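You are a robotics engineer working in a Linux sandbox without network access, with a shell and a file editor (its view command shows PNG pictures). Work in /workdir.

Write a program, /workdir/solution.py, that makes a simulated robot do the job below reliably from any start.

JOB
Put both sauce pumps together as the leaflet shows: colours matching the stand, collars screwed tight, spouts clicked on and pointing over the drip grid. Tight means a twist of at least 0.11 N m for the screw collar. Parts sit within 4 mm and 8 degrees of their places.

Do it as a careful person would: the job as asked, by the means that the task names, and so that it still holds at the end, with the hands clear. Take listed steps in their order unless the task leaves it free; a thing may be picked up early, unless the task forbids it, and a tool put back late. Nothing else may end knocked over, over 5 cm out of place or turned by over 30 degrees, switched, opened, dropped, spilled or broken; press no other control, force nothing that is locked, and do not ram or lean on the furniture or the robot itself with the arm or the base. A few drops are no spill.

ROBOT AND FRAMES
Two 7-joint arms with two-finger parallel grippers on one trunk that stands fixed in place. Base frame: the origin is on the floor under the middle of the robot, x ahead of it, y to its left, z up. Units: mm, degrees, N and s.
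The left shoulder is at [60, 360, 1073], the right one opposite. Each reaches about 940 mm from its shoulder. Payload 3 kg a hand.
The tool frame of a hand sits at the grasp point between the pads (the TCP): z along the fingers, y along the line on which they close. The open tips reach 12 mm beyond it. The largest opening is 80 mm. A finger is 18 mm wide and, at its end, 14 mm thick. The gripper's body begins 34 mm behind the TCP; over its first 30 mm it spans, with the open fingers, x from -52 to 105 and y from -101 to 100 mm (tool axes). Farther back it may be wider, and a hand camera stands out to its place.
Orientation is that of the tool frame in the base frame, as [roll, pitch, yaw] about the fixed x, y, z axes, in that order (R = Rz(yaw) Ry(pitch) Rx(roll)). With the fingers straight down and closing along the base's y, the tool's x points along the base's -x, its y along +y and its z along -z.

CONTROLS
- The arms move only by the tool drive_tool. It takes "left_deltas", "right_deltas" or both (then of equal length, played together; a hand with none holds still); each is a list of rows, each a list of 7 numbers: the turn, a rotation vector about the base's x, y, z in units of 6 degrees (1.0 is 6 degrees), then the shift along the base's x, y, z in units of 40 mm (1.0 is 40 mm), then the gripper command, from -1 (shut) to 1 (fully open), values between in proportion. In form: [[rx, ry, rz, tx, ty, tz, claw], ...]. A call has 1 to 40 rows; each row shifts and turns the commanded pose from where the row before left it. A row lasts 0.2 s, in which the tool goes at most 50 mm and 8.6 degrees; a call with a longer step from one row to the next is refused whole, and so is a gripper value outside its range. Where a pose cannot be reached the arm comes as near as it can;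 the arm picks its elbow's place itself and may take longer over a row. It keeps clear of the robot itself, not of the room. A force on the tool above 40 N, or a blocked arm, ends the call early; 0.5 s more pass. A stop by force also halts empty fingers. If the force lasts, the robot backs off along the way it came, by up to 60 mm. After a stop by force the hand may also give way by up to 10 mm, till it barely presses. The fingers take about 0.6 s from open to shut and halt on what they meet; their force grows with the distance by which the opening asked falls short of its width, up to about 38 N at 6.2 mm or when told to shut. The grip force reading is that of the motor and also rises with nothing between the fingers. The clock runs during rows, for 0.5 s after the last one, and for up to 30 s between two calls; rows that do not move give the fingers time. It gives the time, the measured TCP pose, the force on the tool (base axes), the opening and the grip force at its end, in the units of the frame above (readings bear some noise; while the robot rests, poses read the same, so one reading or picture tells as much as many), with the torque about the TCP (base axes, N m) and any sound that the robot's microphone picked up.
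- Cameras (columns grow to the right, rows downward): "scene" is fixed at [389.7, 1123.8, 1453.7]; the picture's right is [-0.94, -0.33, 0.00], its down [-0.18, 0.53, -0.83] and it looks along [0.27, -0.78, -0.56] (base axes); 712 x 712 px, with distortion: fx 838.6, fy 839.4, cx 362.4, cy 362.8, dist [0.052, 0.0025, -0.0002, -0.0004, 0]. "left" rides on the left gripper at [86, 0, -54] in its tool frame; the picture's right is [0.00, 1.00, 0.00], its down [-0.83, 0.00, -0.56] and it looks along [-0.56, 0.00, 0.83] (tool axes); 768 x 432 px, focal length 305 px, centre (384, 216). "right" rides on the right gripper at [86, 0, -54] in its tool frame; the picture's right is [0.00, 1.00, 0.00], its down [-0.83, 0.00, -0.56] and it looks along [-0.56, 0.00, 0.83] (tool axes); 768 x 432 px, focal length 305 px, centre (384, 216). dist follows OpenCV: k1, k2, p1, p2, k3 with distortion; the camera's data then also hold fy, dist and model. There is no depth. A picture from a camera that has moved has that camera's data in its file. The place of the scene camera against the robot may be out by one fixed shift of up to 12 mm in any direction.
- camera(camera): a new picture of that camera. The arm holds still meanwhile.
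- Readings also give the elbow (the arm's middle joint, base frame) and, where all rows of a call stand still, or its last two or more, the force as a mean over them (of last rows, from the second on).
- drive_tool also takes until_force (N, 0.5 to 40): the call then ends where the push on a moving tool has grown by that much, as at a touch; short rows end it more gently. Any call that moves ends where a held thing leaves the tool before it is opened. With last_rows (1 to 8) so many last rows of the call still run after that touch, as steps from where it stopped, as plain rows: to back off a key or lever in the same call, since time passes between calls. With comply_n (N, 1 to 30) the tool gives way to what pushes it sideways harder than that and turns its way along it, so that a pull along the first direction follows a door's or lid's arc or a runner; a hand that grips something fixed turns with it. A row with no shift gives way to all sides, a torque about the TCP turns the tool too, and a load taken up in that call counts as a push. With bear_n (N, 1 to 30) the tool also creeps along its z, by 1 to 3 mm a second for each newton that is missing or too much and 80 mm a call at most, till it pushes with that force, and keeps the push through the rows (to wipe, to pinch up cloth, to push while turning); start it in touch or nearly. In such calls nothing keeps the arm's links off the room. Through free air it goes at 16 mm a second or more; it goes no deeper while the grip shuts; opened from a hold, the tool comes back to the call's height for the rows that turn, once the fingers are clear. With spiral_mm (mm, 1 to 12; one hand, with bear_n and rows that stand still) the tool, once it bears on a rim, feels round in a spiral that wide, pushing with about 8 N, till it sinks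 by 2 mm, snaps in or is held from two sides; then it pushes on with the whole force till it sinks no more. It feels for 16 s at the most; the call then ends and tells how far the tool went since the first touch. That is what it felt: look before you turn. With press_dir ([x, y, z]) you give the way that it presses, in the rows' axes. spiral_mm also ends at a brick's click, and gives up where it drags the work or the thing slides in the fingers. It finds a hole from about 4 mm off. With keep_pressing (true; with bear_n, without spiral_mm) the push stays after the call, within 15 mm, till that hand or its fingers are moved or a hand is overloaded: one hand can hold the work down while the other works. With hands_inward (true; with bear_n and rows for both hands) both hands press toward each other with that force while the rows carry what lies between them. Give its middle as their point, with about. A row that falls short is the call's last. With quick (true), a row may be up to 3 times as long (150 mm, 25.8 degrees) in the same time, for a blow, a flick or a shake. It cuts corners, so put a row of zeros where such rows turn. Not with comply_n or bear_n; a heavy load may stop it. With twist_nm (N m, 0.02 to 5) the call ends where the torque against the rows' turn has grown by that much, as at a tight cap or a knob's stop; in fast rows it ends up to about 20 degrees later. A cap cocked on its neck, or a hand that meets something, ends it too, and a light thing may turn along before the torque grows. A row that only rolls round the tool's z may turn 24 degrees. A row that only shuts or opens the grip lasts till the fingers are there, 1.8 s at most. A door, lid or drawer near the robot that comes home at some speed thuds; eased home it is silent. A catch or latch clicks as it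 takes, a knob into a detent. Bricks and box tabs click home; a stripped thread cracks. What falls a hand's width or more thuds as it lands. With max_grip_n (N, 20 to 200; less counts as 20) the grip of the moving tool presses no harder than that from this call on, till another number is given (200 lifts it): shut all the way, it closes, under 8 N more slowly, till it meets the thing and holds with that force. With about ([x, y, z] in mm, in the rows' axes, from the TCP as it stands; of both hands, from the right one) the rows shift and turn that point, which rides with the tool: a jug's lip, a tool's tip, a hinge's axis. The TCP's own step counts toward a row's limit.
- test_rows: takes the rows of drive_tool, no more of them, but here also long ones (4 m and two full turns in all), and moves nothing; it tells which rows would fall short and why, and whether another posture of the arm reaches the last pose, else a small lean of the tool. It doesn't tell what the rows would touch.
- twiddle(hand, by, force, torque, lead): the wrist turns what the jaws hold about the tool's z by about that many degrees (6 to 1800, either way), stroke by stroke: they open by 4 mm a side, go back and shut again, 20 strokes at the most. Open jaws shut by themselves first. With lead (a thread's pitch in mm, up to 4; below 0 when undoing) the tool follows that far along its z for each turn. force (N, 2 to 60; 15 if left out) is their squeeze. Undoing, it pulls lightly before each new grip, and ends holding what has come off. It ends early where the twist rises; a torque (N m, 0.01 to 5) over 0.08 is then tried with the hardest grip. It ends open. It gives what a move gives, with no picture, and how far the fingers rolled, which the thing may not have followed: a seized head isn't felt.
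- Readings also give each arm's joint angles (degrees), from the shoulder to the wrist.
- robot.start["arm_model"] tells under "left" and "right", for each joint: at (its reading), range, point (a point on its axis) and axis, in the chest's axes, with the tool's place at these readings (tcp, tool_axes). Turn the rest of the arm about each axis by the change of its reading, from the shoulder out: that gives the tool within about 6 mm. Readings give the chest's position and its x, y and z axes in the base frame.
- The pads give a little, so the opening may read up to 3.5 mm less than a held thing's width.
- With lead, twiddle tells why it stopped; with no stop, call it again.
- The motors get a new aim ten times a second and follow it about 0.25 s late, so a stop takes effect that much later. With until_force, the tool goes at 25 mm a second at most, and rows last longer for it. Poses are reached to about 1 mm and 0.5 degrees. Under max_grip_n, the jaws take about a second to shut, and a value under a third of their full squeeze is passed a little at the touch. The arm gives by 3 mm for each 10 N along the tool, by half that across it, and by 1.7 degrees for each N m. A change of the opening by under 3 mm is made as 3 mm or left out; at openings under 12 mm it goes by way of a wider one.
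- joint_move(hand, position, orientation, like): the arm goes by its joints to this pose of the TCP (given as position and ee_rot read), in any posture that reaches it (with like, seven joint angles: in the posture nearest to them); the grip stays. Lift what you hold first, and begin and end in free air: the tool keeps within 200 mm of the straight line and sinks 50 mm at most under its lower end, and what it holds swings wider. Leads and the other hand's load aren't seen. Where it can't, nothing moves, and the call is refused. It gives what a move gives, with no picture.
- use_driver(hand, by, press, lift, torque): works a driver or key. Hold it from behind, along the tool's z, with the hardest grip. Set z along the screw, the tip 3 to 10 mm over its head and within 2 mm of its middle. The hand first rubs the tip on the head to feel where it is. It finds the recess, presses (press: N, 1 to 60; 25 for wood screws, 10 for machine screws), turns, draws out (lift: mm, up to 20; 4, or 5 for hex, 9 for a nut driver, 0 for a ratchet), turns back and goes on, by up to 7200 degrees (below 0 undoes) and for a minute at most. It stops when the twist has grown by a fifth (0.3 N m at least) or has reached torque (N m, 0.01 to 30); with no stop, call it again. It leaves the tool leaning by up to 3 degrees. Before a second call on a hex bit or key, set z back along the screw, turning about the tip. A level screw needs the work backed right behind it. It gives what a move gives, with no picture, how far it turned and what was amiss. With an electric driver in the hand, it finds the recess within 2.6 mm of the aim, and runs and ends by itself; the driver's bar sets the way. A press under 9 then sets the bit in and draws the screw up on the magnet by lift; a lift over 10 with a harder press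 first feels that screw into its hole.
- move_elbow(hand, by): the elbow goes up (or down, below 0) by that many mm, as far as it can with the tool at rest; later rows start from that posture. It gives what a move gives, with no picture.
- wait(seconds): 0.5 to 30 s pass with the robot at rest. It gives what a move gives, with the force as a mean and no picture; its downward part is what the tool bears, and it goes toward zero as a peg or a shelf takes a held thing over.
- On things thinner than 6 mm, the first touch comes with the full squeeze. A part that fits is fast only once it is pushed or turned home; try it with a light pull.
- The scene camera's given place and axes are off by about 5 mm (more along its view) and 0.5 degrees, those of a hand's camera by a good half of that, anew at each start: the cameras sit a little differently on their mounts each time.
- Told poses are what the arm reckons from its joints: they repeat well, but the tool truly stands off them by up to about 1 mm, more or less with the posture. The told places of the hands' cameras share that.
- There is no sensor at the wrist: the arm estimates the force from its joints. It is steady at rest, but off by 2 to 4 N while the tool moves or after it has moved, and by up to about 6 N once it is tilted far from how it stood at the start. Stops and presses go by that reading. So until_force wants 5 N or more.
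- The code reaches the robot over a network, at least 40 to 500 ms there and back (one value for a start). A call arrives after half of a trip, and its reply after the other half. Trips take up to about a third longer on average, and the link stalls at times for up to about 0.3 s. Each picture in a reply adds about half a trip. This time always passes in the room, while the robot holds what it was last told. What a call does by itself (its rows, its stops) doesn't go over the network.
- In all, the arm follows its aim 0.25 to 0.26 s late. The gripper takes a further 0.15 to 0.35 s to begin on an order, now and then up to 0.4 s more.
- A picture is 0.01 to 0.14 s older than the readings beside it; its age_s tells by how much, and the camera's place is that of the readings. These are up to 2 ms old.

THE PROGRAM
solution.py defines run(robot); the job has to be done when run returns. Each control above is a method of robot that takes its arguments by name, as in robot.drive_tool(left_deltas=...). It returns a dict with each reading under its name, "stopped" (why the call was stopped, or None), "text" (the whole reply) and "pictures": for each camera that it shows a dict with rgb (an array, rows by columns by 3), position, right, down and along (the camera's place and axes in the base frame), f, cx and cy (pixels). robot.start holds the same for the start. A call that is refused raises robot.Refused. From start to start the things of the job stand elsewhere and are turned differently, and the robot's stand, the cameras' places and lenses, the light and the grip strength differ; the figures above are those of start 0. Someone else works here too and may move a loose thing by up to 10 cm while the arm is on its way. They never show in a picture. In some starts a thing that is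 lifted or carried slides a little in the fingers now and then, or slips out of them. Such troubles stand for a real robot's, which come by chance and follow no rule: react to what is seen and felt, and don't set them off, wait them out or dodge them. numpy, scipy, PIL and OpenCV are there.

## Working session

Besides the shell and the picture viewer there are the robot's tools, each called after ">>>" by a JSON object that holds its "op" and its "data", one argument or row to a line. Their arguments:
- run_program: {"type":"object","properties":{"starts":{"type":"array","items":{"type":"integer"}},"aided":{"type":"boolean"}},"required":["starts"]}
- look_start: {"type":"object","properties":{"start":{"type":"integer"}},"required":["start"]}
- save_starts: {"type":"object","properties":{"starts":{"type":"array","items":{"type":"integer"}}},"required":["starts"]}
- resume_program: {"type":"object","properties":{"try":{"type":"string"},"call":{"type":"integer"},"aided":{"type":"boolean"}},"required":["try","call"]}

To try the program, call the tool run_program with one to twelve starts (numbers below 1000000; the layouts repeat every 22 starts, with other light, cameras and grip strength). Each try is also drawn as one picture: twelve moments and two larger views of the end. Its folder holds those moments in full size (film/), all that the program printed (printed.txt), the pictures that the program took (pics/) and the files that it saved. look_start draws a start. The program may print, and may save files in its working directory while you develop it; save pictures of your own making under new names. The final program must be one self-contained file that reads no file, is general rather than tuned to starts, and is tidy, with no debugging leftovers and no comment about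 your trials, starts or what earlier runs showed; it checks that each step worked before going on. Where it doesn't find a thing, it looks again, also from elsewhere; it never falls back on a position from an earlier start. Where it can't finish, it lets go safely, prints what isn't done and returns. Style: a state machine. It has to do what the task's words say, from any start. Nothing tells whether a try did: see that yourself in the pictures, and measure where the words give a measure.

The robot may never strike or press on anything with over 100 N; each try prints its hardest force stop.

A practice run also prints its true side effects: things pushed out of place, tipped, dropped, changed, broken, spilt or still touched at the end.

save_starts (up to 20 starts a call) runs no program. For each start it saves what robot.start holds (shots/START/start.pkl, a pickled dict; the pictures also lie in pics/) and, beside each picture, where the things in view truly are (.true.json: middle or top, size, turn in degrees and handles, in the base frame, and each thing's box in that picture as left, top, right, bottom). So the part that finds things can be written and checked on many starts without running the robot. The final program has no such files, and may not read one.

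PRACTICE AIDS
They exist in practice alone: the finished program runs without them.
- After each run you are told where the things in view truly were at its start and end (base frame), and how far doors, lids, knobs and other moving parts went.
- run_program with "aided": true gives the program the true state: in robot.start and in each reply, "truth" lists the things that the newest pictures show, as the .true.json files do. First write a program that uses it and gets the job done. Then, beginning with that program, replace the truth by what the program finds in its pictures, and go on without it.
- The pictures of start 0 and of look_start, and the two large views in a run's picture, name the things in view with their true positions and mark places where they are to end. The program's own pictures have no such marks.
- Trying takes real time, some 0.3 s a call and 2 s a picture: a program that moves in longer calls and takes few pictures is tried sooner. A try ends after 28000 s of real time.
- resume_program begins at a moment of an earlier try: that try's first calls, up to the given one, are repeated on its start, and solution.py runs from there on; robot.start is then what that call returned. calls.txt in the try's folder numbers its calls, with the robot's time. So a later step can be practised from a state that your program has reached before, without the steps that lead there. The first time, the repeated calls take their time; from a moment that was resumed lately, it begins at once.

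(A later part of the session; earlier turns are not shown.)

```bash
cd /workdir && cat src/a_head.py src/b_geometry.py src/c_shapes.py src/d_kinematics.py src/e_views.py
```

```text
"""Assembles two sauce pumps on their stand with a two-armed robot."""
import collections
import itertools

import cv2
import numpy as np
from scipy import ndimage
from scipy.spatial.transform import Rotation

X, Y, Z = np.eye(3)
HANDS = ("left", "right")


# --------------------------------------------------------------------------
# Poses and convex solids
# --------------------------------------------------------------------------

def unit(v):
    v = np.asarray(v, float)
    return v / np.maximum(np.linalg.norm(v, axis=-1, keepdims=True), 1e-12)


def turn(axis, degrees):
    return Rotation.from_rotvec(np.asarray(axis, float) * degrees, degrees=True).as_matrix()


def rotation_vector(matrix):
    return Rotation.from_matrix(matrix).as_rotvec(degrees=True)


def angle_between(a, b):
    return float(np.degrees(np.arccos(np.clip(unit(a) @ unit(b), -1, 1))))


def align(a, b):
    """The smallest rotation that takes direction a to direction b."""
    return turn(unit(np.cross(a, b)), angle_between(a, b))


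def heading(v):
    return float(np.degrees(np.arctan2(v[1], v[0])))


def wrap(degrees):
    return (degrees + 180) % 360 - 180


def across(axis):
    u = unit(np.cross(axis, X if abs(axis[0]) < 0.9 else Y))
    return u, np.cross(axis, u)


class Pose:
    def __init__(self, position=(0, 0, 0), rotation=np.eye(3)):
        self.p = np.array(position, float)
        self.R = np.array(rotation, float)

    def __matmul__(self, other):
        return Pose(self(other.p), self.R @ other.R)

    def __call__(self, points):
        return np.asarray(points, float) @ self.R.T + self.p

    def local(self, points):
        return (np.asarray(points, float) - self.p) @ self.R

    def inverse(self):
        return Pose(-self.R.T @ self.p, self.R.T)

    def shifted(self, shift):
        return Pose(self.p + shift, self.R)

    def turned(self, rotation, about):
        return Pose(about + rotation @ (self.p - about), rotation @ self.R)

    @property
    def axis(self):
        return self.R[:, 2]


def placed(points, places, rotations):
    """The points of one body at each of many poses."""
    return points @ rotations.transpose(0, 2, 1) + places[:, None]


def line(a, b, step):
    """Evenly spaced samples of a straight edge: rows of point and tangent."""
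    a, b = np.asarray(a, float), np.asarray(b, float)
    count = max(2, round(np.linalg.norm(b - a) / step + 0.01))
    share = (np.arange(count)[:, None] + 0.75) / (count + 0.5)
    return np.hstack([a + share * (b - a), np.tile(unit(b - a), (count, 1))])


def polygon(corners, step):
    return np.vstack([line(a, b, step) for a, b in zip(corners, np.roll(corners, -1, 0))])


def rectangle(x, y, z, step):
    return polygon([(x[0], y[0], z), (x[1], y[0], z), (x[1], y[1], z), (x[0], y[1], z)], step)


def circle(centre, axis, radius, step):
    u, v = across(axis)
    angles = np.linspace(0, 2 * np.pi, max(10, round(2 * np.pi * radius / step)), endpoint=False)[:, None]
    return np.hstack([centre + radius * (np.cos(angles) * u + np.sin(angles) * v),
                      np.cos(angles) * v - np.sin(angles) * u])


class Solid:
    """A convex body, bounded by the planes normals . p <= offsets."""

    def __init__(self, normals, corners):
        self.normals = unit(normals)
        self.corners = np.asarray(corners, float)
        self.offsets = (self.corners @ self.normals.T).max(0)

    def distance(self, points):
        return (points @ self.normals.T - self.offsets).max(-1)

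    def hides(self, eye, points, grow):
        room = self.offsets + grow - self.normals @ eye
        rate = (points - eye) @ self.normals.T
        share = room / np.where(np.abs(rate) < 1e-9, 1e-9, rate)
        enter = np.where(rate < -1e-9, share, 0).max(1)
        leave = np.where(rate >= -1e-9, share, 1).min(1)
        return np.maximum(enter, 0) < np.minimum(leave, 1)

    def edges(self, step):
        return np.zeros((0, 6))

    def limbs(self, eye, step):
        """The outlines of curved faces, which depend on the eye's place."""
        return np.zeros((0, 6))


class Box(Solid):
    def __init__(self, x, y, z):
        self.spans = x, y, z
        super().__init__(np.vstack([np.eye(3), -np.eye(3)]), list(itertools.product(x, y, z)))

    def edges(self, step):
        x, y, z = self.spans
        return np.vstack([rectangle(x, y, level, step) for level in z]
                         + [line((a, b, z[0]), (a, b, z[1]), step) for a in x for b in y])


class Round(Solid):
    """A cylinder or the frustum of a cone, between two points or two heights."""

    def __init__(self, start, end, radius, end_radius=None, rims=(0, 1)):
        self.ends = [np.array(e, float) if np.ndim(e) else e * Z for e in (start, end)]
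        self.radii = radius, radius if end_radius is None else end_radius
        self.rims = rims
        self.axis = unit(self.ends[1] - self.ends[0])
        self.slope = (self.radii[0] - self.radii[1]) / np.linalg.norm(self.ends[1] - self.ends[0])
        u, v = across(self.axis)
        angles = np.radians(np.arange(0, 360, 11.25))[:, None]
        spokes = np.cos(angles) * u + np.sin(angles) * v
        super().__init__(np.vstack([spokes[1::2] + self.slope * self.axis, self.axis, -self.axis]),
                         np.vstack([e + r * spokes[::2] for e, r in zip(self.ends, self.radii)]))

    def edges(self, step):
        return np.vstack([np.zeros((0, 6))]
                         + [circle(self.ends[i], self.axis, self.radii[i], step) for i in self.rims])

    def limbs(self, eye, step):
        offset = eye - self.ends[0]
        height = offset @ self.axis
        radial = offset - height * self.axis
        cosine = (self.radii[0] - self.slope * height) / max(np.linalg.norm(radial), 1e-6)
        if abs(cosine) >= 1:
            return np.zeros((0, 6))
        u = unit(radial)
        v = np.cross(self.axis, u) * np.sqrt(1 - cosine ** 2)
        return np.vstack([line(self.ends[0] + self.radii[0] * s, self.ends[1] + self.radii[1] * s, step)
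                          for s in (cosine * u + v, cosine * u - v)])


class Sphere(Solid):
    def __init__(self, centre, radius):
        self.centre, self.radius = np.array(centre, float), radius
        spokes = unit([s for s in itertools.product((-1, 0, 1), repeat=3) if any(s)])
        super().__init__(spokes, self.centre + radius * spokes)
        self.offsets -= 0.12 * radius

    def distance(self, points):
        return np.linalg.norm(points - self.centre, axis=-1) - self.radius

    def limbs(self, eye, step):
        sine = self.radius / np.linalg.norm(eye - self.centre)
        toward = unit(eye - self.centre)
        return circle(self.centre + self.radius * sine * toward, toward,
                      self.radius * np.sqrt(1 - sine ** 2), step)


class Shape:
    """A thing's solids, and the further edges (marks) that show on their faces."""

    def __init__(self, solids, step, marks=(), plain=()):
        self.solids = list(solids) + list(plain)
        self.outlined = list(solids)
        self.step = step
        self.edges = np.vstack([s.edges(step) for s in solids] + list(marks))
        self.corners = np.vstack([s.corners for s in self.solids])
        self.middle = (self.corners.min(0) + self.corners.max(0)) / 2
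        self.radius = np.linalg.norm(self.corners - self.middle, axis=1).max()

    def distance(self, points):
        return np.min([s.distance(points) for s in self.solids], 0)

    def hides(self, eye, points, grow):
        rays = unit(points - eye)
        near = np.linalg.norm(np.cross(rays, self.middle - eye), axis=1) < self.radius + 2 * abs(grow)
        hidden = np.zeros(len(points), bool)
        if near.any():
            hidden[near] = np.any([s.hides(eye, points[near], grow) for s in self.solids], 0)
        return hidden

    def outline(self, eye):
        """The edge samples that an eye (in the thing's frame) can see."""
        samples = np.vstack([self.edges] + [s.limbs(eye, self.step) for s in self.outlined])
        return samples[~self.hides(eye, samples[:, :3], -0.12)]


# --------------------------------------------------------------------------
# The things' shapes (mm; the origin is at the foot, z runs up the axis)
# --------------------------------------------------------------------------

TABLE = 740.0
MAT = TABLE + 8
POCKET_X, POCKET_Y = 46.0, 20.0
HOLDERS = ((100, 60, 18.5, 14.5, 84), (-5, 90, 8, 5.25, 14), (-5, 0, 13, 9, 20), (-5, -90, 14, 10, 20))


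def span(half, middle=0):
    return middle - half, middle + half


def rack_shape(side):
    holders = [Box(span(outer, x), span(outer, side * y), (8, top)) for x, y, outer, _, top in HOLDERS]
    mouths = [rectangle(span(inner, x), span(inner, side * y), top, 6) for x, y, _, inner, top in HOLDERS]
    return Shape([Box(span(165), span(145), (0, 8))] + holders, 8, mouths)


RACKS = rack_shape(1), rack_shape(-1)
STAND = Shape([Box(span(95), (-30, 70), (0, 50)), Box(span(95), (-70, -30), (0, 6))], 5,
              [rectangle(span(28.75, x), span(36, POCKET_Y), 50, 4) for x in span(POCKET_X)]
              + [rectangle(span(36, x), (-30, -20), 50.01, 5) for x in span(POCKET_X)])
LEAFLET = Shape([Solid([X, -X, -Z, (0, 265, 58), (0, -265, 130)],
                       [(x, y, z) for x in span(210) for y, z in ((-92, 0), (96, 0), (38, 265))])], 10,
                [polygon([(-210, -92, 0), (210, -92, 0), (210, 38, 265), (-210, 38, 265)], 10)])
JAR = Shape([Box(span(28), span(35), (1.5, 90))], 4,
            [rectangle(span(25.7), span(32.7), 90, 4)]
            + [polygon([(-22.5, y, 53), (22.5, y, 53), (22.5, y, 80), (-22.5, y, 80)], 4) for y in span(35)],
            plain=[Box(span(26), span(33), (0, 1.5))])
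BARREL = Shape([Round(0, 28, 4.5), Round(28, 34, 4.5, 13.2, rims=(1,)), Round(34, 74.4, 13.2, rims=()),
                Box(span(28), span(35), (78.4, 88)), Round(88, 106, 13, rims=(1,))], 2.5,
               [circle(106 * Z, Z, 9.7, 2.5)], plain=[Box(span(25), span(32), (74.4, 78.4))])
BALL = Shape([Sphere((0, 0, 7), 7)], 1.5)
SPRING = Shape([Round(0, 34, 7.6)], 1.5)
PLUNGER = Shape([Round(0, 16, 8.3), Round(16, 61.7, 4.85, rims=()), Round(61.7, 63.5, 4.85, 3.6, rims=(1,))], 1.5)
COLLAR = Shape([Round(0, 18.7, 18.3)], 2, [circle(18.7 * Z, Z, 4.8, 1.5), circle(0 * Z, Z, 14.5, 2)])
SPOUT = Shape([Round(0, 20.4, 14), Round(20.4, 22, 14, 12.5, rims=()),
               Round((0, -12, 15.8), (0, -58, 15.8), 3.75, rims=()),
               Round((0, -58, 15.8), (0, -64, 6.7), 3.75, rims=(1,))], 2, [circle(0 * Z, Z, 5, 1.5)])


# --------------------------------------------------------------------------
# The arms' kinematics
# --------------------------------------------------------------------------

SHOULDERS = {"left": np.array([60.0, 360, 1073]), "right": np.array([60.0, -360, 1073])}
JOINT_SIGNS = {"left": np.array([-1, 1, -1, 1, -1, 1, -1]), "right": np.ones(7)}
JOINT_RANGES = np.array([(-164, 164), (-99, 99), (-164, 164), (6, 174), (-164, 164), (-33, 179), (-209, 119)])
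UPPER_ARM, FOREARM, WRIST = np.array([(82.5, 0, 316), (-82.5, 0, 384), (-88, 0, 207)])
LONGEST_STRETCH = 715.0
DOWN = np.diag([-1.0, 1, -1])


def turns(axis, radians):
    """A stack of rotations about the y (1) or the z (2) axis."""
    i, j = (axis + 1) % 3, (axis + 2) % 3
    out = np.zeros(np.shape(radians) + (3, 3))
    out[..., axis, axis] = 1
    out[..., i, i] = out[..., j, j] = np.cos(radians)
    out[..., j, i] = np.sin(radians)
    out[..., i, j] = -out[..., j, i]
    return out


def forward(hand, joints):
    """Elbows, wrists, the wrists' hinge axes and the tool's places and rotations for rows of joint angles."""
    q = np.radians(joints * JOINT_SIGNS[hand]).T
    upper = turns(2, q[0]) @ turns(1, q[1]) @ turns(2, q[2])
    lower = upper @ turns(1, q[3])
    end = lower @ turns(2, q[4]) @ turns(1, q[5])
    elbow = SHOULDERS[hand] + upper @ UPPER_ARM
    wrist = elbow + lower @ FOREARM
    return elbow, wrist, end[..., 1], wrist + end @ WRIST, end @ turns(2, q[6])


def postures(hand, places, rotations):
    """For each tool pose the most comfortable joint angles and their strain (infinite if out of reach)."""
    rolls = np.radians(np.arange(-199, 110, 4.0)) * JOINT_SIGNS[hand][6]
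    reach = np.einsum("nij,ni->nj", rotations, places - SHOULDERS[hand])
    wrist = np.einsum("kij,nj->nki", turns(2, rolls), reach) - WRIST
    stretch = np.linalg.norm(wrist, axis=2)
    a, b = np.linalg.norm(UPPER_ARM), np.linalg.norm(FOREARM)
    slant, bend = np.arctan2(UPPER_ARM[0], UPPER_ARM[2]), np.arctan2(FOREARM[0], FOREARM[2])
    q4 = slant - bend + np.arccos(np.clip((stretch ** 2 - a * a - b * b) / (2 * a * b), -1, 1))
    side, ahead = a * np.sin(slant - q4) + FOREARM[0], a * np.cos(slant - q4) + FOREARM[2]
    pose, roll = np.nonzero((stretch < LONGEST_STRETCH) & (np.abs(wrist[..., 1]) < np.abs(side)))
    pose, roll = np.tile(pose, 2), np.tile(roll, 2)
    wrist, stretch, q4, side, ahead = (v[pose, roll] for v in (wrist, stretch, q4, side, ahead))
    q5 = np.arcsin(-wrist[:, 1] / side)
    q5[len(q5) // 2:] = np.pi - q5[len(q5) // 2:]
    q6 = np.arctan2(side * np.cos(q5), ahead) - np.arctan2(wrist[:, 0], wrist[:, 2])
    upper = rotations[pose] @ turns(2, -rolls[roll]) @ turns(1, -q6) @ turns(2, -q5) @ turns(1, -q4)
    flip = np.where(upper[:, 2, 0] > 0, -1, 1)
    joints = wrap(np.degrees(np.stack([np.arctan2(flip * upper[:, 1, 2], flip * upper[:, 0, 2]),
                                       flip * np.arccos(np.clip(upper[:, 2, 2], -1, 1)),
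                                       np.arctan2(flip * upper[:, 2, 1], -flip * upper[:, 2, 0]),
                                       q4, q5, q6, q6], 1)))
    joints[:, 6] = np.degrees(rolls[roll])
    joints *= JOINT_SIGNS[hand]
    room = np.minimum(joints - JOINT_RANGES[:, 0], JOINT_RANGES[:, 1] - joints)
    strain = (4 * upper[:, 2, 1] ** 2 + (joints[:, 2] / 120) ** 2 + (joints[:, 4] / 90) ** 2
              + (np.maximum(stretch - 670, 0) / 35) ** 4 + (np.maximum(28 - room, 0) ** 2).sum(1) / 500)
    strain[(room.min(1) < 8) | (upper[:, 2] @ UPPER_ARM < -100)] = np.inf
    order = np.argsort(-strain)
    best, least = np.zeros((len(places), 7)), np.full(len(places), np.inf)
    best[pose[order]], least[pose[order]] = joints[order], strain[order]
    return best, least


def posture(hand, pose):
    joints, strain = postures(hand, pose.p[None], pose.R[None])
    return joints[0] if np.isfinite(strain[0]) else None


# --------------------------------------------------------------------------
# Pictures, and fitting the things' outlines to them
# --------------------------------------------------------------------------

UNKNOWN, WOOD, TEAL, ORANGE, GREEN, DARK, GREY, LIGHT = range(8)
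WOOD_COLOUR, TEAL_COLOUR = np.array([(150, 94, 48), (85, 102, 97)])


def hues(pixels):
    r, g, b = np.moveaxis(pixels + np.float32(4), -1, 0)
    return np.log(r / g), np.log(g / b), g


def classify(rgb):
    """Names each pixel's colour, after balancing the picture on the table and the mats."""
    smooth = cv2.GaussianBlur(rgb.astype(np.float32), (0, 0), 0.8)
    sample = smooth[::4, ::4].reshape(-1, 3)
    red, yellow, level = hues(sample)
    wood = (np.abs(red - 0.47) < 0.12) & (np.abs(yellow - 0.63) < 0.15) & (level > 60)
    teal = (np.abs(red + 0.17) < 0.1) & (np.abs(yellow - 0.05) < 0.1) & (level > 60)
    gains = np.vstack([WOOD_COLOUR / sample[wood], TEAL_COLOUR / sample[teal], np.ones((100, 3))])
    red, yellow, level = hues(smooth * np.median(gains, 0).astype(np.float32))
    return np.select([(yellow > 0.9) & (red > 0.3) & (level > 22),
                      (red < 0.1) & (yellow - red > 0.5) & (yellow > 0.25) & (level > 25),
                      (red < -0.1) & (level > 75) | (red < -0.15) & (level > 20),
                      level < 42, (red > 0.37) & (yellow > 0.42), level > 122],
                     [ORANGE, GREEN, TEAL, DARK, WOOD, LIGHT], GREY).astype(np.uint8)


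def finger_corners(gap):
    """The corners of the convex pieces of both fingers, in the tool's frame."""
    pieces = ([(9.5, 0, 9.5), (9.5, 10, 9.5), (9.5, 0, -9), (11, 16, -9)],
              [(9.5, 5, -8), (11, 16, -8), (12, 12, -36), (12, 30, -26), (12, 30, -36)])
    return [np.array([(front * x, side * (gap / 2 + y), z) for x, y, z in piece for front in (1, -1)])
            for piece in pieces for side in (1, -1)]


class Correction:
    """An error of a camera's told pose, in the camera's own frame."""

    def __init__(self, spread):
        self.pose = Pose()
        self.spread = np.array(spread, float)


class View:
    def __init__(self, picture, mount, camera_in_tool, gap):
        self.told = camera_pose(picture)
        self.tool = self.told @ camera_in_tool.inverse()
        self.mount, self.gap = mount, gap
        self.drift = Correction([0.5, 0.5, 0.5, 0.05, 0.05, 0.05])
        self.focus = picture["f"]
        self.centre = np.array([picture["cx"], picture["cy"]]) - 0.5
        self.tones = (1000 * cv2.GaussianBlur(np.sqrt(picture["rgb"] + np.float32(4)), (0, 0), 0.7)).astype(np.uint16)
        self.colours = classify(picture["rgb"])
        self.mask_fingers(5)

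    @property
    def camera(self):
        return self.told @ self.mount.pose @ self.drift.pose

    def mask_fingers(self, margin):
        self.blind = self.silhouette([self.tool(piece) for piece in finger_corners(self.gap)], margin)
        self.blind[:4] = self.blind[-4:] = self.blind[:, :4] = self.blind[:, -4:] = True

    def pixels(self, local):
        return self.centre + self.focus * local[..., :2] / np.maximum(local[..., 2:], 1)

    def projection(self):
        lens = np.array([(self.focus, 0, self.centre[0]), (0, self.focus, self.centre[1]), (0, 0, 1)])
        back = self.camera.inverse()
        return lens @ np.column_stack([back.R, back.p])

    def project(self, points):
        matrix = self.projection().astype(np.float32)
        scaled = points @ matrix[:, :3].T + matrix[:, 3]
        return scaled[..., :2] / np.maximum(scaled[..., 2:], 1e-3)

    @staticmethod
    def read(image, pixels):
        column, row = (np.clip(pixels[..., i] + 0.5, 0, image.shape[1 - i] - 1).astype(np.int32) for i in (0, 1))
        return image[row, column]

    def silhouette(self, pieces, margin=0):
        """The pixels covered by convex pieces, each given by its corners."""
        mask = np.zeros(self.colours.shape, np.uint8)
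        camera = self.camera
        for piece in pieces:
            local = camera.local(piece)
            front, back = local[local[:, 2] >= 10], local[local[:, 2] < 10, None]
            cuts = front + (back - front) * (front[:, 2:] - 10) / (front[:, 2:] - back[..., 2:])
            if len(front):
                corners = self.pixels(np.vstack([front, cuts.reshape(-1, 3)]))
                cv2.fillConvexPoly(mask, cv2.convexHull(np.rint(4 * corners).astype(np.int32)), 1, shift=2)
        disc = cv2.getStructuringElement(cv2.MORPH_ELLIPSE, (2 * abs(margin) + 1,) * 2)
        return (cv2.dilate if margin >= 0 else cv2.erode)(mask, disc) > 0

    def visible(self, points, others):
        camera = self.camera
        local = camera.local(points)
        seen = (local[:, 2] > 25) & ~self.read(self.blind, self.pixels(local))
        for other in others:
            if seen.any():
                seen[seen] = ~other.shape.hides(other.pose.local(camera.p), other.pose.local(points[seen]), -0.7)
        return seen

    def find_edges(self, pixels, normals, width):
        """How far along each normal the likeliest edge lies, and its strength."""
        steps = np.arange(-width - 1, width + 1.01, 0.5)
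        across_edge = pixels[:, None] + steps[:, None] * normals[:, None]
        along_edge = normals[:, None, ::-1] * (1, -1)
        profiles = sum(cv2.remap(self.tones, (across_edge + k * along_edge).astype(np.float32), None,
                                 cv2.INTER_CUBIC, borderMode=cv2.BORDER_REPLICATE) / 3000.0 for k in (-1.5, 0, 1.5))
        slope = np.linalg.norm(profiles[:, 2:] - profiles[:, :-2], axis=2)
        before, here, after = slope[:, :-2], slope[:, 1:-1], slope[:, 2:]
        steps = steps[2:-2]
        merit = ((here >= before) & (here > after)) * np.minimum(here, 1) * np.exp(-0.5 * (steps / (0.6 * width)) ** 2)
        best = np.arange(len(pixels)), merit.argmax(1)
        curvature = np.minimum(before[best] - 2 * here[best] + after[best], -1e-6)
        offsets = steps[best[1]] + np.clip(0.25 * (before[best] - after[best]) / curvature, -0.5, 0.5)
        return offsets, here[best] * (merit[best] > 0)

    def match(self, thing, others, width):
        """The thing's visible outline: points, their gradients, pixel offsets to the edges found, weights."""
        camera = self.camera
        middle = camera.local(thing.middle)
        if np.linalg.norm(middle) > 520 + thing.shape.radius / 2 or middle[2] < -thing.shape.radius:
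            return None
        samples = thing.shape.outline(thing.pose.local(camera.p))
        points = thing.pose(samples[:, :3])
        seen = self.visible(points, [other for other in others if other is not thing])
        if seen.sum() < 6:
            return None
        local = camera.local(points[seen])
        pixels = self.pixels(local)
        tangents = unit(self.pixels(local + 0.1 * samples[seen, 3:] @ thing.pose.R.T @ camera.R) - pixels)
        normals = tangents[:, ::-1] * (-1, 1)
        offsets, strengths = self.find_edges(pixels, normals, width)
        depth = local[:, 2:]
        gradients = self.focus / depth * np.hstack([normals, -(normals * local[:, :2]).sum(1, keepdims=True) / depth])
        return local, gradients, offsets, np.clip((strengths - 0.1) / 0.4, 0, 1)


def camera_pose(picture):
    axes = np.stack([picture[name] for name in ("right", "down", "along")], 1)
    return Pose(picture["position"], Rotation.from_matrix(axes).as_matrix())


def nudge(step):
    """The pose of a shift (mm) and a rotation vector (degrees)."""
    return Pose(step[:3], Rotation.from_rotvec(step[3:], degrees=True).as_matrix())


class Freedom:
    """Things that may move as one in a fit, with the spreads of their shift and turn in the given frame."""

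    def __init__(self, things, spread, frame=None):
        self.things = things
        self.spread = np.array(spread, float)
        self.frame = frame or Pose(things[0].middle)

    def move(self, step):
        motion = self.frame @ nudge(step) @ self.frame.inverse()
        for thing in self.things:
            thing.pose = motion @ thing.pose


def fit(freedoms, views, others, widths=(5, 3, 2), corrections=()):
    """Moves the things, and corrects the cameras, till the outlines lie on the pictures' edges."""
    unknowns = list(freedoms) + list(corrections)
    columns = {unknown: np.arange(6) + 6 * i for i, unknown in enumerate(unknowns)}
    stiffness = np.concatenate([unknown.spread for unknown in unknowns]) ** -2.0
    total = np.zeros(len(stiffness))
    for width in widths:
        blocks = []
        for view, freedom in itertools.product(views, freedoms):
            camera = freedom.frame.inverse() @ view.camera
            for found in filter(None, (view.match(thing, others, width) for thing in freedom.things)):
                local, gradients, offsets, weights = found
                pull = gradients @ camera.R.T
                rows = [pull, np.radians(np.cross(camera(local), pull))]
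                used = [columns[freedom]]
                for correction in (c for c in (view.mount, view.drift) if c in columns):
                    rows += [-gradients, -np.radians(np.cross(local, gradients))]
                    used.append(columns[correction])
                blocks.append((np.hstack(rows), np.concatenate(used), offsets, weights))
        step = np.zeros(len(stiffness))
        for softness in np.geomspace(width, max(width / 4, 0.5), 4):
            system, right = np.diag(stiffness), -stiffness * total
            for rows, used, offsets, weights in blocks:
                trust = 0.5 * weights / (1 + ((offsets - rows @ step[used]) / softness) ** 2)
                system[np.ix_(used, used)] += rows.T * trust @ rows
                right[used] += rows.T @ (trust * offsets)
            step = np.linalg.solve(system, right)
        total += step
        for freedom in freedoms:
            freedom.move(step[columns[freedom]])
        for correction in corrections:
            correction.pose = correction.pose @ nudge(step[columns[correction]])


def edge_support(thing, views, others):
    """The share of the thing's visible outline that lies on an edge (None if it is out of sight)."""
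    found = list(filter(None, (view.match(thing, others, 3) for view in views)))
    if not found:
        return None
    hits = np.concatenate([weights * np.exp(-0.5 * offsets ** 2) for _, _, offsets, weights in found])
    return float(hits.sum() / (len(hits) + 8))
```

```bash
cd /workdir && cat src/f_finding.py src/g_kinds.py
```

```text
# --------------------------------------------------------------------------
# Finding things by their colours
# --------------------------------------------------------------------------

RANDOM = np.random.default_rng(0)
GOOD_SUPPORT, POOR_LIKENESS = 0.78, 0.15
LEVEL = (8, 8, 0.01, 0.001, 0.001, 4)


def paint(wood=-1.0, teal=-1.0, orange=-0.7, green=-0.7, dark=-0.3, grey=-0.3, light=-0.3):
    """How much each colour speaks for a thing."""
    return np.array([0, wood, teal, orange, green, dark, grey, light], np.float32)


CHROME = paint(wood=-0.6, teal=-0.6, dark=0.7, grey=0.8, light=1.6)
STEEL = paint(dark=0.6, grey=1, light=0.6)
WHITE = paint(grey=0.4, light=1, dark=-0.6)
BLACK = paint(dark=1, grey=0.6, orange=0, light=0)
YELLOW = paint(orange=1, grey=0, light=0, dark=0)


def outline_probes(shape, count, where):
    """Random points of the shape's possible outlines, and the outward directions there."""
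    eyes = 500 * unit(RANDOM.normal(size=(8, 3)))
    points = np.vstack([solid.edges(shape.step) for solid in shape.outlined]
                       + [solid.limbs(eye, shape.step) for solid in shape.outlined for eye in eyes])[:, :3]
    points = points[(shape.distance(points) > -0.5) & (where(*points.T) if where else True)]
    points = RANDOM.permutation(points)[:count]
    slopes = [shape.distance(points + 2 * axis) - shape.distance(points - 2 * axis) for axis in np.eye(3)]
    return points, unit(np.transpose(slopes))


def resting_rotations(count, loose):
    """Random rotations: upright ones and, for a loose thing, also leaning, lying and tumbled ones."""
    angles = RANDOM.uniform(-180, 180, (count, 3))
    tilts = [np.zeros(count), RANDOM.normal(0, 15, count), RANDOM.normal(82, 10, count), angles[:, 1]]
    angles[:, 1] = np.choose(RANDOM.choice(4, count, p=(0.15, 0.2, 0.45, 0.2)) * loose, tilts)
    return Rotation.from_euler("zyz", angles, degrees=True).as_matrix()


class Look:
    """Probe points in and around a shape, each with a vote for every colour seen there."""

    def __init__(self, shape, patches, rim, levels, count=60, loose=True):
        self.shape, self.levels, self.loose = shape, levels, loose
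        self.votes = patches[0][0]
        groups = []
        for colours, weight, where in patches:
            points, outward = outline_probes(shape, count, where)
            groups += [(points - rim * outward, colours, weight),
                       (points + rim * outward, -np.clip(colours, 0, 1), 0.6 * weight)]
        self.bulk = groups[0][0].mean(0)
        self.probes = np.vstack([points for points, _, _ in groups]) - self.bulk
        self.table = np.vstack([np.tile(colours, (len(points), 1)) for points, colours, _ in groups])
        self.weights = np.concatenate([np.full(len(points), weight / len(points)) for points, _, weight in groups])

    def likeness(self, places, rotations, pictures):
        """How well each pose of the bulk agrees with the pictures (pairs of a view and its open colours)."""
        points = placed(self.probes, places, rotations).astype(np.float32)
        total, count = np.zeros(points.shape[:2]), np.full(points.shape[:2], 0.5)
        for view, colours in pictures:
            seen = view.read(colours, view.project(points))
            total += self.table[np.arange(len(self.table)), seen]
            count += seen != UNKNOWN
        return (total / count) @ self.weights


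class Thing:
    def __init__(self, shape, pose):
        self.shape, self.pose = shape, pose
        self.support = self.likeness = 0.0

    def merit(self):
        return self.support + 0.5 * self.likeness

    @property
    def middle(self):
        return self.pose(self.shape.middle)

    def pieces(self):
        return [self.pose(solid.corners) for solid in self.shape.solids]


class Relief:
    """The height of what lies on the table, as a map seen from above."""
    CORNER, SIZE, CELL = np.array([300, -900]), (550, 1000), 2

    def __init__(self, things, under=None):
        self.heights = np.full(self.SIZE, TABLE, np.float32) if under is None else under.heights.copy()
        for thing in things:
            for solid in thing.shape.solids:
                self.add(thing.pose, solid)

    def cells(self, points):
        return np.clip(np.rint((points[..., :2] - self.CORNER) / self.CELL), 0, np.array(self.SIZE) - 1).astype(int)

    def add(self, pose, solid):
        cells = self.cells(pose(solid.corners))
        window = tuple(slice(low, high + 1) for low, high in zip(cells.min(0), cells.max(0)))
        normals = solid.normals @ pose.R.T
        places = np.moveaxis(np.mgrid[window], 0, -1) * self.CELL + self.CORNER - pose.p[:2]
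        rise = np.where(np.abs(normals[:, 2]) < 1e-4, 1e-4, normals[:, 2])
        levels = pose.p[2] + (solid.offsets - places @ normals[:, :2].T) / rise
        top, bottom = levels[..., rise > 0].min(-1), levels[..., rise < 0].max(-1)
        np.maximum(self.heights[window], np.where(top > bottom, top, 0), out=self.heights[window], casting="unsafe")

    def widened(self, margin):
        wide, cells = Relief([], self), round(margin / self.CELL)
        for form, passes in ((cv2.MORPH_RECT, cells // 2), (cv2.MORPH_CROSS, cells - cells // 2)):
            wide.heights = cv2.dilate(wide.heights, cv2.getStructuringElement(form, (3, 3)), iterations=passes)
        return wide

    def under(self, points):
        cells = self.cells(points)
        return self.heights[cells[..., 0], cells[..., 1]]

    def clearance(self, points):
        """How far each set of points lies above the relief at the least."""
        return (points[..., 2] - self.under(points)).min(-1)


def plan_view(pictures, votes, level, corner, size, cell):
    """The mean vote of the colours seen through each cell of a level plane."""
    total, count = np.full(size, -1.0), np.ones(size)
    grid = np.array([(0, cell, corner[0]), (cell, 0, corner[1]), (0, 0, level), (0, 0, 1)], float)
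    rows, columns = np.ogrid[:size[0], :size[1]]
    for view, colours in pictures:
        mapping = view.projection() @ grid
        seen = cv2.warpPerspective(colours, mapping, size[::-1], flags=cv2.INTER_NEAREST | cv2.WARP_INVERSE_MAP)
        seen[mapping[2, 0] * columns + mapping[2, 1] * rows + mapping[2, 2] < 20] = UNKNOWN
        total += votes[seen]
        count += seen != UNKNOWN
    return total / count


def likely_places(look, pictures, low, high, count):
    """The places within the bounds where the most of the thing's colour gathers."""
    cell = 2 if look.shape.radius < 50 else 4
    size = tuple(int(n) for n in (high - low) / cell)
    width = np.ptp(look.shape.corners, axis=0)[:2].min() / cell
    votes = np.max([ndimage.gaussian_filter(plan_view(pictures, look.votes, level, low, size, cell), width / 3)
                    for level in look.levels], 0)
    peaks = np.argwhere((votes == ndimage.maximum_filter(votes, int(width + 20 / cell))) & (votes > -0.4))
    return low + cell * peaks[np.argsort(-votes[tuple(peaks.T)])[:count]]


def climb(rate, places, rotations, shift, spread, climbers=8, rounds=18):
    """Improves the best of many poses by random steps of shrinking size."""
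    merits = rate(places, rotations)
    best = np.argsort(-merits)[:climbers]
    places, rotations, merits = places[best], rotations[best], merits[best]
    for size in np.geomspace(1, 0.2, rounds):
        steps = size * RANDOM.normal(size=(16 * climbers, 6)) * (RANDOM.random((16 * climbers, 6)) < 0.6)
        turned = Rotation.from_rotvec(steps[:, 3:] * spread, degrees=True).as_matrix() @ np.tile(rotations, (16, 1, 1))
        moved = np.tile(places, (16, 1)) + steps[:, :3] * shift
        tried = rate(moved, turned)
        best = tried.reshape(16, -1).argmax(0) * climbers + np.arange(climbers)
        better = tried[best] > merits
        places[better], rotations[better], merits[better] = (v[best][better] for v in (moved, turned, tried))
    order = np.argsort(-merits)
    return places[order], rotations[order], merits[order]


def poses_near(look, place, pictures, ground):
    """The distinct poses, resting on the ground near the place, that agree best with the colours."""
    shape, loose = look.shape, look.loose
    corners = shape.corners - look.bulk

    def height(places, rotations):
        return ground.clearance(placed(corners, places, rotations))

    def rate(places, rotations):
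        return (look.likeness(places, rotations, pictures)
                - 0.01 * np.maximum(np.abs(height(places, rotations)) - 3, 0))

    rotations = resting_rotations(700, loose)
    places = np.append(place, 0) + RANDOM.normal(0, 0.2 * shape.radius, (len(rotations), 3))
    places[:, 2] -= height(places, rotations)
    found = climb(rate, places, rotations, (0.08 * shape.radius + 1) * np.array([1, 1, loose]),
                  np.array([9, 9, 14] if loose else [0, 0, 6]))
    poses = []
    for place, rotation, merit in zip(*found):
        pose = Pose(place - rotation @ look.bulk, rotation)
        if merit > found[2][0] - 0.2 and all(mismatch(shape, pose, other) > 3 for other in poses):
            poses.append(pose)
    return poses[:4]


def mismatch(shape, pose, other):
    """How far a shape at one pose stands out of itself at another."""
    return shape.distance(other.local(pose(shape.corners))).max()


def open_colours(views, explained, table=None):
    """Pairs of a view and its colours, without the fingers, the explained things and what lies off the table."""
    pictures = []
    for view in views:
        closed = view.blind | view.silhouette([piece for thing in explained for piece in thing.pieces()], 3)
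        if table is not None:
            closed |= ~view.silhouette([table], -3)
        pictures.append((view, np.where(closed, UNKNOWN, view.colours).astype(np.uint8)))
    return pictures


def nearest_pictures(pictures, point, count=9):
    ranges = [np.linalg.norm(view.camera.p - point) + 1000 * view.read(view.blind, view.project(point))
              for view, _ in pictures]
    return [pictures[i] for i in np.argsort(ranges)[:count] if ranges[i] < 900]


def likeness_of(look, pose, pictures):
    return float(look.likeness(pose(look.bulk)[None], pose.R[None], pictures)[0])


def twins(look, thing, pictures):
    """The likeliest of the poses that differ from the thing's by quarter turns, and the upright one."""
    bulk, rotation = thing.pose(look.bulk), thing.pose.R
    if not look.loose:
        return [thing.pose.turned(turn(Z, 180), thing.middle)]
    rotations = rotation @ Rotation.create_group("O").as_matrix()
    likeness = look.likeness(np.tile(bulk, (len(rotations), 1)), rotations, pictures)
    chosen = [*rotations[np.argsort(-likeness)[:5]], align(thing.pose.axis + 1e-3 * X, Z) @ rotation]
    return [Pose(bulk - rotation @ look.bulk, rotation) for rotation in chosen]


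def recognise(look, place, pictures, known, ground):
    """The thing near the place whose colours and outline agree best with the pictures."""
    pictures = nearest_pictures(pictures, np.append(place, MAT + 20))
    views = [view for view, _ in pictures]
    spread = np.array([5, 5, 3, 8, 8, 8] if look.loose else LEVEL)
    widths = (9, 6, 4, 3, 2) if look.shape.radius > 50 else (5, 3, 2, 2)

    def fitted(pose):
        thing = Thing(look.shape, pose)
        fit([Freedom([thing], spread)], views, known, widths)
        thing.support = edge_support(thing, views, known) or 0
        thing.likeness = likeness_of(look, thing.pose, pictures)
        return thing

    poses = poses_near(look, place, pictures, ground)
    best = max(map(fitted, poses), key=Thing.merit)
    if best.support < GOOD_SUPPORT and best.likeness > POOR_LIKENESS:
        best = max(best, *map(fitted, twins(look, best, pictures)), key=Thing.merit)
    for _ in range(6 * look.loose):
        if best.support > GOOD_SUPPORT or best.likeness < POOR_LIKENESS:
            break
        shaken = Pose(best.middle) @ nudge(RANDOM.normal(size=6) * np.minimum(spread, (3, 3, 2, 8, 8, 8)))
        best = max(best, fitted(shaken @ Pose(-best.middle) @ best.pose), key=Thing.merit)
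    return best


def largest_patch(pictures, votes, threshold, bridge):
    """The convex outline of the largest patch of the given colours at the table's height."""
    low, cell = np.array([400, -700]), 4
    mask = ndimage.binary_opening(plan_view(pictures, votes, TABLE, low, (250, 450), cell) > threshold, iterations=3)
    patches, _ = ndimage.label(ndimage.binary_dilation(mask, iterations=bridge // cell))
    cells = np.argwhere(mask & (patches == np.bincount(patches[mask], minlength=1).argmax()))
    if not len(cells):
        return None
    hull = low + cell * cv2.approxPolyDP(cv2.convexHull(cells.astype(np.int32)), 1.5, True)[:, 0]
    return np.column_stack([hull, np.full(len(hull), TABLE)])


def find_table(pictures):
    return largest_patch(pictures, paint(wood=1, teal=1, dark=-1, grey=-1, light=-1), 0.15, 32)


def find_leaflet(pictures):
    """The leaflet's lower edge is the long side of the white patch that faces the robot."""
    outline = largest_patch(pictures, paint(light=1, grey=1, dark=0, orange=0), 0.3, 4)
    if outline is None:
        return None
    sides = np.roll(outline, -1, 0) - outline
    front = np.argmin(sides[:, 1])
    pose = Pose(outline[front] + sides[front] / 2, turn(Z, heading(sides[front])))
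    leaflet = Thing(LEAFLET, pose @ Pose(-LEAFLET.corners[:, 1].min() * Y))
    fit([Freedom([leaflet], LEVEL)], [view for view, _ in pictures], [], (12, 8, 5, 3))
    return leaflet


def find_rack(pictures, look, place):
    """The rack at the place: either of the mirror images, any way round."""
    pictures = nearest_pictures(pictures, np.append(place, MAT))
    views = [view for view, _ in pictures]
    pose = poses_near(look, place, pictures, Relief([]))[0]
    racks = [Thing(shape, pose @ Pose(rotation=turn(Z, angle))) for shape in RACKS for angle in (0, 90, 180, 270)]
    for rack in racks:
        fit([Freedom([rack], LEVEL)], views, [], (12, 8, 5, 3))
        rack.support = edge_support(rack, views, []) or 0
    return max(racks, key=Thing.merit)


# --------------------------------------------------------------------------
# The gripper's bulk, and how each kind of part is held, rested and fitted
# --------------------------------------------------------------------------

def grid(*spans):
    return np.array(list(itertools.product(*spans)), float)


WIDE_OPEN = 80.0
FINGER = np.array([(x, y, z) for x in (-9, 0, 9) for y, z in (
    (0, 12.4), (7, 12.4), (14, 12.4), (0, 2), (15, 2), (0, -9), (16, -9), (8, -20), (26, -20), (12, -32), (30, -30))])
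PALM = np.vstack([grid((-20, -7, 7, 20), np.linspace(-102, 102, 13), [-34]),
                  grid(np.linspace(-20, 20, 9), [0], [-34]),
                  grid((-32, 32), np.linspace(-102, 102, 13), (-50, -70, -92, -115)),
                  grid((-52, -40), (-16, 0, 16), (-44, -64, -84)),
                  grid((70, 90, 108), (-13, 0, 13), (-45, -65, -85)),
                  grid((-25, 25), (-92, -65, 65, 92), (-125, -160)),
                  *[circle(z * Z, Z, 46, 24)[:, :3] for z in (-130, -160, -190, -220)]])
LINK_UNDERSIDE = np.vstack([-60 * Z, circle(-48 * Z, Z, 35, 20)[:, :3]])


def finger_points(gaps):
    finger = FINGER + np.asarray(gaps, float)[..., None, None] / 2 * Y
    return np.concatenate([finger, finger * (1, -1, 1)], -2)


def tip_depth(tilt):
    """How far the fingertips reach under the TCP when the tool leans by so many degrees."""
    return 12.4 * abs(np.cos(np.radians(tilt))) + 9 * abs(np.sin(np.radians(tilt)))


Grip = collections.namedtuple("Grip", "pose width slack cost")


def grips(width, spins, tilts, spot, slack, cost=0.0, rolls=(0,)):
    """Grips that lean either way from a part's axis, and still hold if they are made higher by the slack.

    For each tilt, spot gives the TCP's offset from the axis toward the hand, and its height."""
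    found = []
    for spin, tilt, side, roll in itertools.product(spins, tilts, (1, -1), rolls):
        aside, height = spot(tilt)
        if side > 0 or tilt or aside:
            pose = Pose((side * aside, 0, height), turn(X, roll) @ turn(Y, side * tilt) @ DOWN)
            found.append(Grip(Pose(rotation=turn(Z, spin)) @ pose, width, slack, cost))
    return found


def rod_grips(width, spins, tilts, height, axis_height, cost):
    """Grips on a thin rod that lies on the table, with the fingertips just clear of the table."""
    return grips(width, spins, tilts, lambda tilt: (tip_depth(90 - tilt) + 0.6 - axis_height, height(tilt)),
                 min(axis_height - 3.5, 4), cost)


JAR_GRIPS = [grip for width, spin, half, cost in ((56, 90, 35, 0), (70, 0, 28, 0.4)) for grip in (
    grips(width, [spin], (0, 10, 20, 30), lambda tilt: (0, 74), 6, cost)
    + grips(width, [spin], (30, 37, 45), lambda tilt: (0.35 * half, 78), 4, cost + 0.2)
    + grips(width, [spin], (37, 45, 52, 60, 68, 75, 82), lambda tilt: (half - 11, 80), 2, cost + 0.6)
    + grips(width, [spin], (52, 60, 68, 75, 82), lambda tilt: (half - 4, 81), 2, cost + 2))]
BARREL_GRIPS = (grips(26, range(0, 180, 10), range(0, 91, 15), lambda tilt: (0, 89.5 + tip_depth(tilt)), 4)
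                + grips(26.4, (-20, -10, 0, 10, 20, 75, 90, 105), range(60, 136, 15), lambda tilt: (3, 46), 6, 0.2)
                + rod_grips(9, (-6, 0, 6, 90), (82, 90, 97, 105, 120, 135), lambda tilt: 15, 8.5, 1)
                + rod_grips(9, (-6, 0, 6, 90), (82, 90, 97, 105, 120, 135), lambda tilt: 6, 6.5, 1.5)
                + grips(70, [0], range(45, 136, 15), lambda tilt: (16, 83), 8, 1)
                + grips(56, [90], range(45, 136, 15), lambda tilt: (22, 83), 8, 1))
BALL_GRIPS = (grips(14, [0], (0, 10, 20, 30, 45), lambda tilt: (0, 0.6 + tip_depth(tilt)), 3)
              + [grip for aside in (-5.5, 0, 5.5) for grip in grips(
                  14, [0], (5, 12, 20, 30, 45)[:3 if aside < 0 else 5], lambda tilt: (aside, 0.6 + tip_depth(tilt)),
                  3, 1, (-4, 0, 4))])
SPRING_GRIPS = (grips(15.2, [0], (0, 10, 20, 30, 45), lambda tilt: (0, 17 + tip_depth(tilt)), 6)
                + rod_grips(15.2, [0], (30, 45, 60, 75, 90), lambda tilt: 15 + tip_depth(tilt), 7.6, 0.3))
PLUNGER_GRIPS = (grips(9.7, [0], (0, 10, 20, 30, 45), lambda tilt: (0, 52), 10)
                 + rod_grips(9.7, [0], (45, 60, 75, 90), lambda tilt: 48, 5.8, 0.3)
                 + rod_grips(16.6, [0], (60, 75, 90, 105, 120, 135), lambda tilt: 8, 8.3, 0.5))
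COLLAR_GRIPS = (grips(36.6, [0], (0, 7, 15, 30), lambda tilt: (0, 5 + tip_depth(tilt)), 5)
                + grips(36.6, [0], (15, 30, 45, 60), lambda tilt: (0, 1.5 + tip_depth(tilt)), 5, 0.3)
                + grips(36.6, [0], (120, 135, 150, 180), lambda tilt: (0, 17.2 - tip_depth(tilt)), 5, 0.3))
SPOUT_GRIPS = (grips(28, (-120, -105, -90, -75, -60, 60, 75, 90, 105, 120), (0, 10, 20, 30, 45),
                     lambda tilt: (0, 2 + tip_depth(tilt)), 10)
               + grips(28, (-9, 9, 171, 189), (40, 45, 52, 60), lambda tilt: (8, 3), 3, 1)
               + grips(28, (-9, 9, 171, 189), (120, 135), lambda tilt: (9, 0), 3, 1))


class Kind:
    """A kind of part. Its foot meets the pump at the height entry and is let go at the height release."""

    def __init__(self, name, look, ways, period, entry, release, rests=(np.eye(3),), hidden=False, reversible=False):
        self.name, self.look, self.shape, self.period = name, look, look.shape, period
        self.entry, self.release, self.rests, self.hidden = entry, release, rests, hidden
        self.grips = [grip for grip in ways
                      if self.shape.distance(grip.pose(np.vstack([finger_points(grip.width + 4), PALM]))).min() > 0.6]
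        self.symmetries = [Pose(rotation=turn(Z, angle)) for angle in range(0, 360, period or 10)]
        if reversible:
            self.symmetries += [pose.turned(turn(X, 180), self.shape.middle) for pose in self.symmetries]
        self.swivels = range(0, 360 if period == 360 else 1, 45)

    @property
    def step(self):
        return [self in step for step in LEAFLET_STEPS].index(True)


def jar_kind(name, colours):
    return Kind(name, Look(JAR, [(colours, 1, None)], 3.5, [MAT + 42], 80), JAR_GRIPS, 180, 50, 8)


def spout_kind(name, colours):
    look = Look(SPOUT, [(colours, 0.6, lambda x, y, z: y > -14), (colours, 0.4, lambda x, y, z: y < -18)],
                2, [MAT, MAT + 8], 30)
    return Kind(name, look, SPOUT_GRIPS, 360, 167.5, 158.3,
                [np.eye(3), turn(X, 9) @ turn(Y, 90), turn(X, 9) @ turn(Y, -90)])


JARS = jar_kind("sesame oil jar", YELLOW), jar_kind("soy sauce jar", BLACK)
BARRELS = Kind("barrel", Look(BARREL, [(WHITE, 0.7, lambda x, y, z: z > 70), (WHITE, 0.3, lambda x, y, z: z < 70)],
                              2.5, [MAT + 24, MAT + 78], 40),
               BARREL_GRIPS, 180, 23.6, 20, [turn(Y, 73.3), turn(X, 68.7)])
BALLS = Kind("ball", Look(BALL, [(CHROME, 1, None)], 2.5, [TABLE + 7, MAT + 7], 30),
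             BALL_GRIPS, 0, 126.5, 126.5, hidden=True)
SPRINGS = Kind("spring", Look(SPRING, [(CHROME, 1, None)], 2, [MAT, MAT + 12]),
               SPRING_GRIPS, 0, 126, 112, [np.eye(3), turn(Y, -90)], hidden=True, reversible=True)
PLUNGERS = Kind("plunger", Look(PLUNGER, [(paint(green=1, dark=0), 0.7, lambda x, y, z: z < 16),
                                          (CHROME, 0.3, lambda x, y, z: z > 18)], 2, [MAT, MAT + 8], 30),
                PLUNGER_GRIPS, 0, 126, 104.3, [np.eye(3), turn(Y, -94.3)])
COLLARS = Kind("collar", Look(COLLAR, [(STEEL, 1, None)], 2.5, [MAT, MAT + 8]),
               COLLAR_GRIPS, 0, 167.5, 121.5, [np.eye(3), turn(Y, -90)])
SPOUTS = spout_kind("sesame oil spout", YELLOW), spout_kind("soy sauce spout", BLACK)
LEAFLET_STEPS = [JARS, (BARRELS,) * 2, (BALLS,) * 2, (SPRINGS,) * 2, (PLUNGERS,) * 2, (COLLARS,) * 2, SPOUTS]
SEARCH_ORDER = [*JARS, BARRELS, *SPOUTS, COLLARS, PLUNGERS, SPRINGS, BALLS]

RACK_LOOK = Look(RACKS[0], [(paint(teal=1, dark=0, grey=0, light=0, orange=0, green=0), 1, None)], 8, [MAT], 100, False)
STAND_LOOK = Look(STAND, [(STEEL, 0.85, lambda x, y, z: (z > 44) & (y > -18) | (y < -32)),
                          (YELLOW, 0.15, lambda x, y, z: (z > 47) & (y < -21) & (x < -12) & (x > -80))],
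                  4, [TABLE + 48], 80, False)
```

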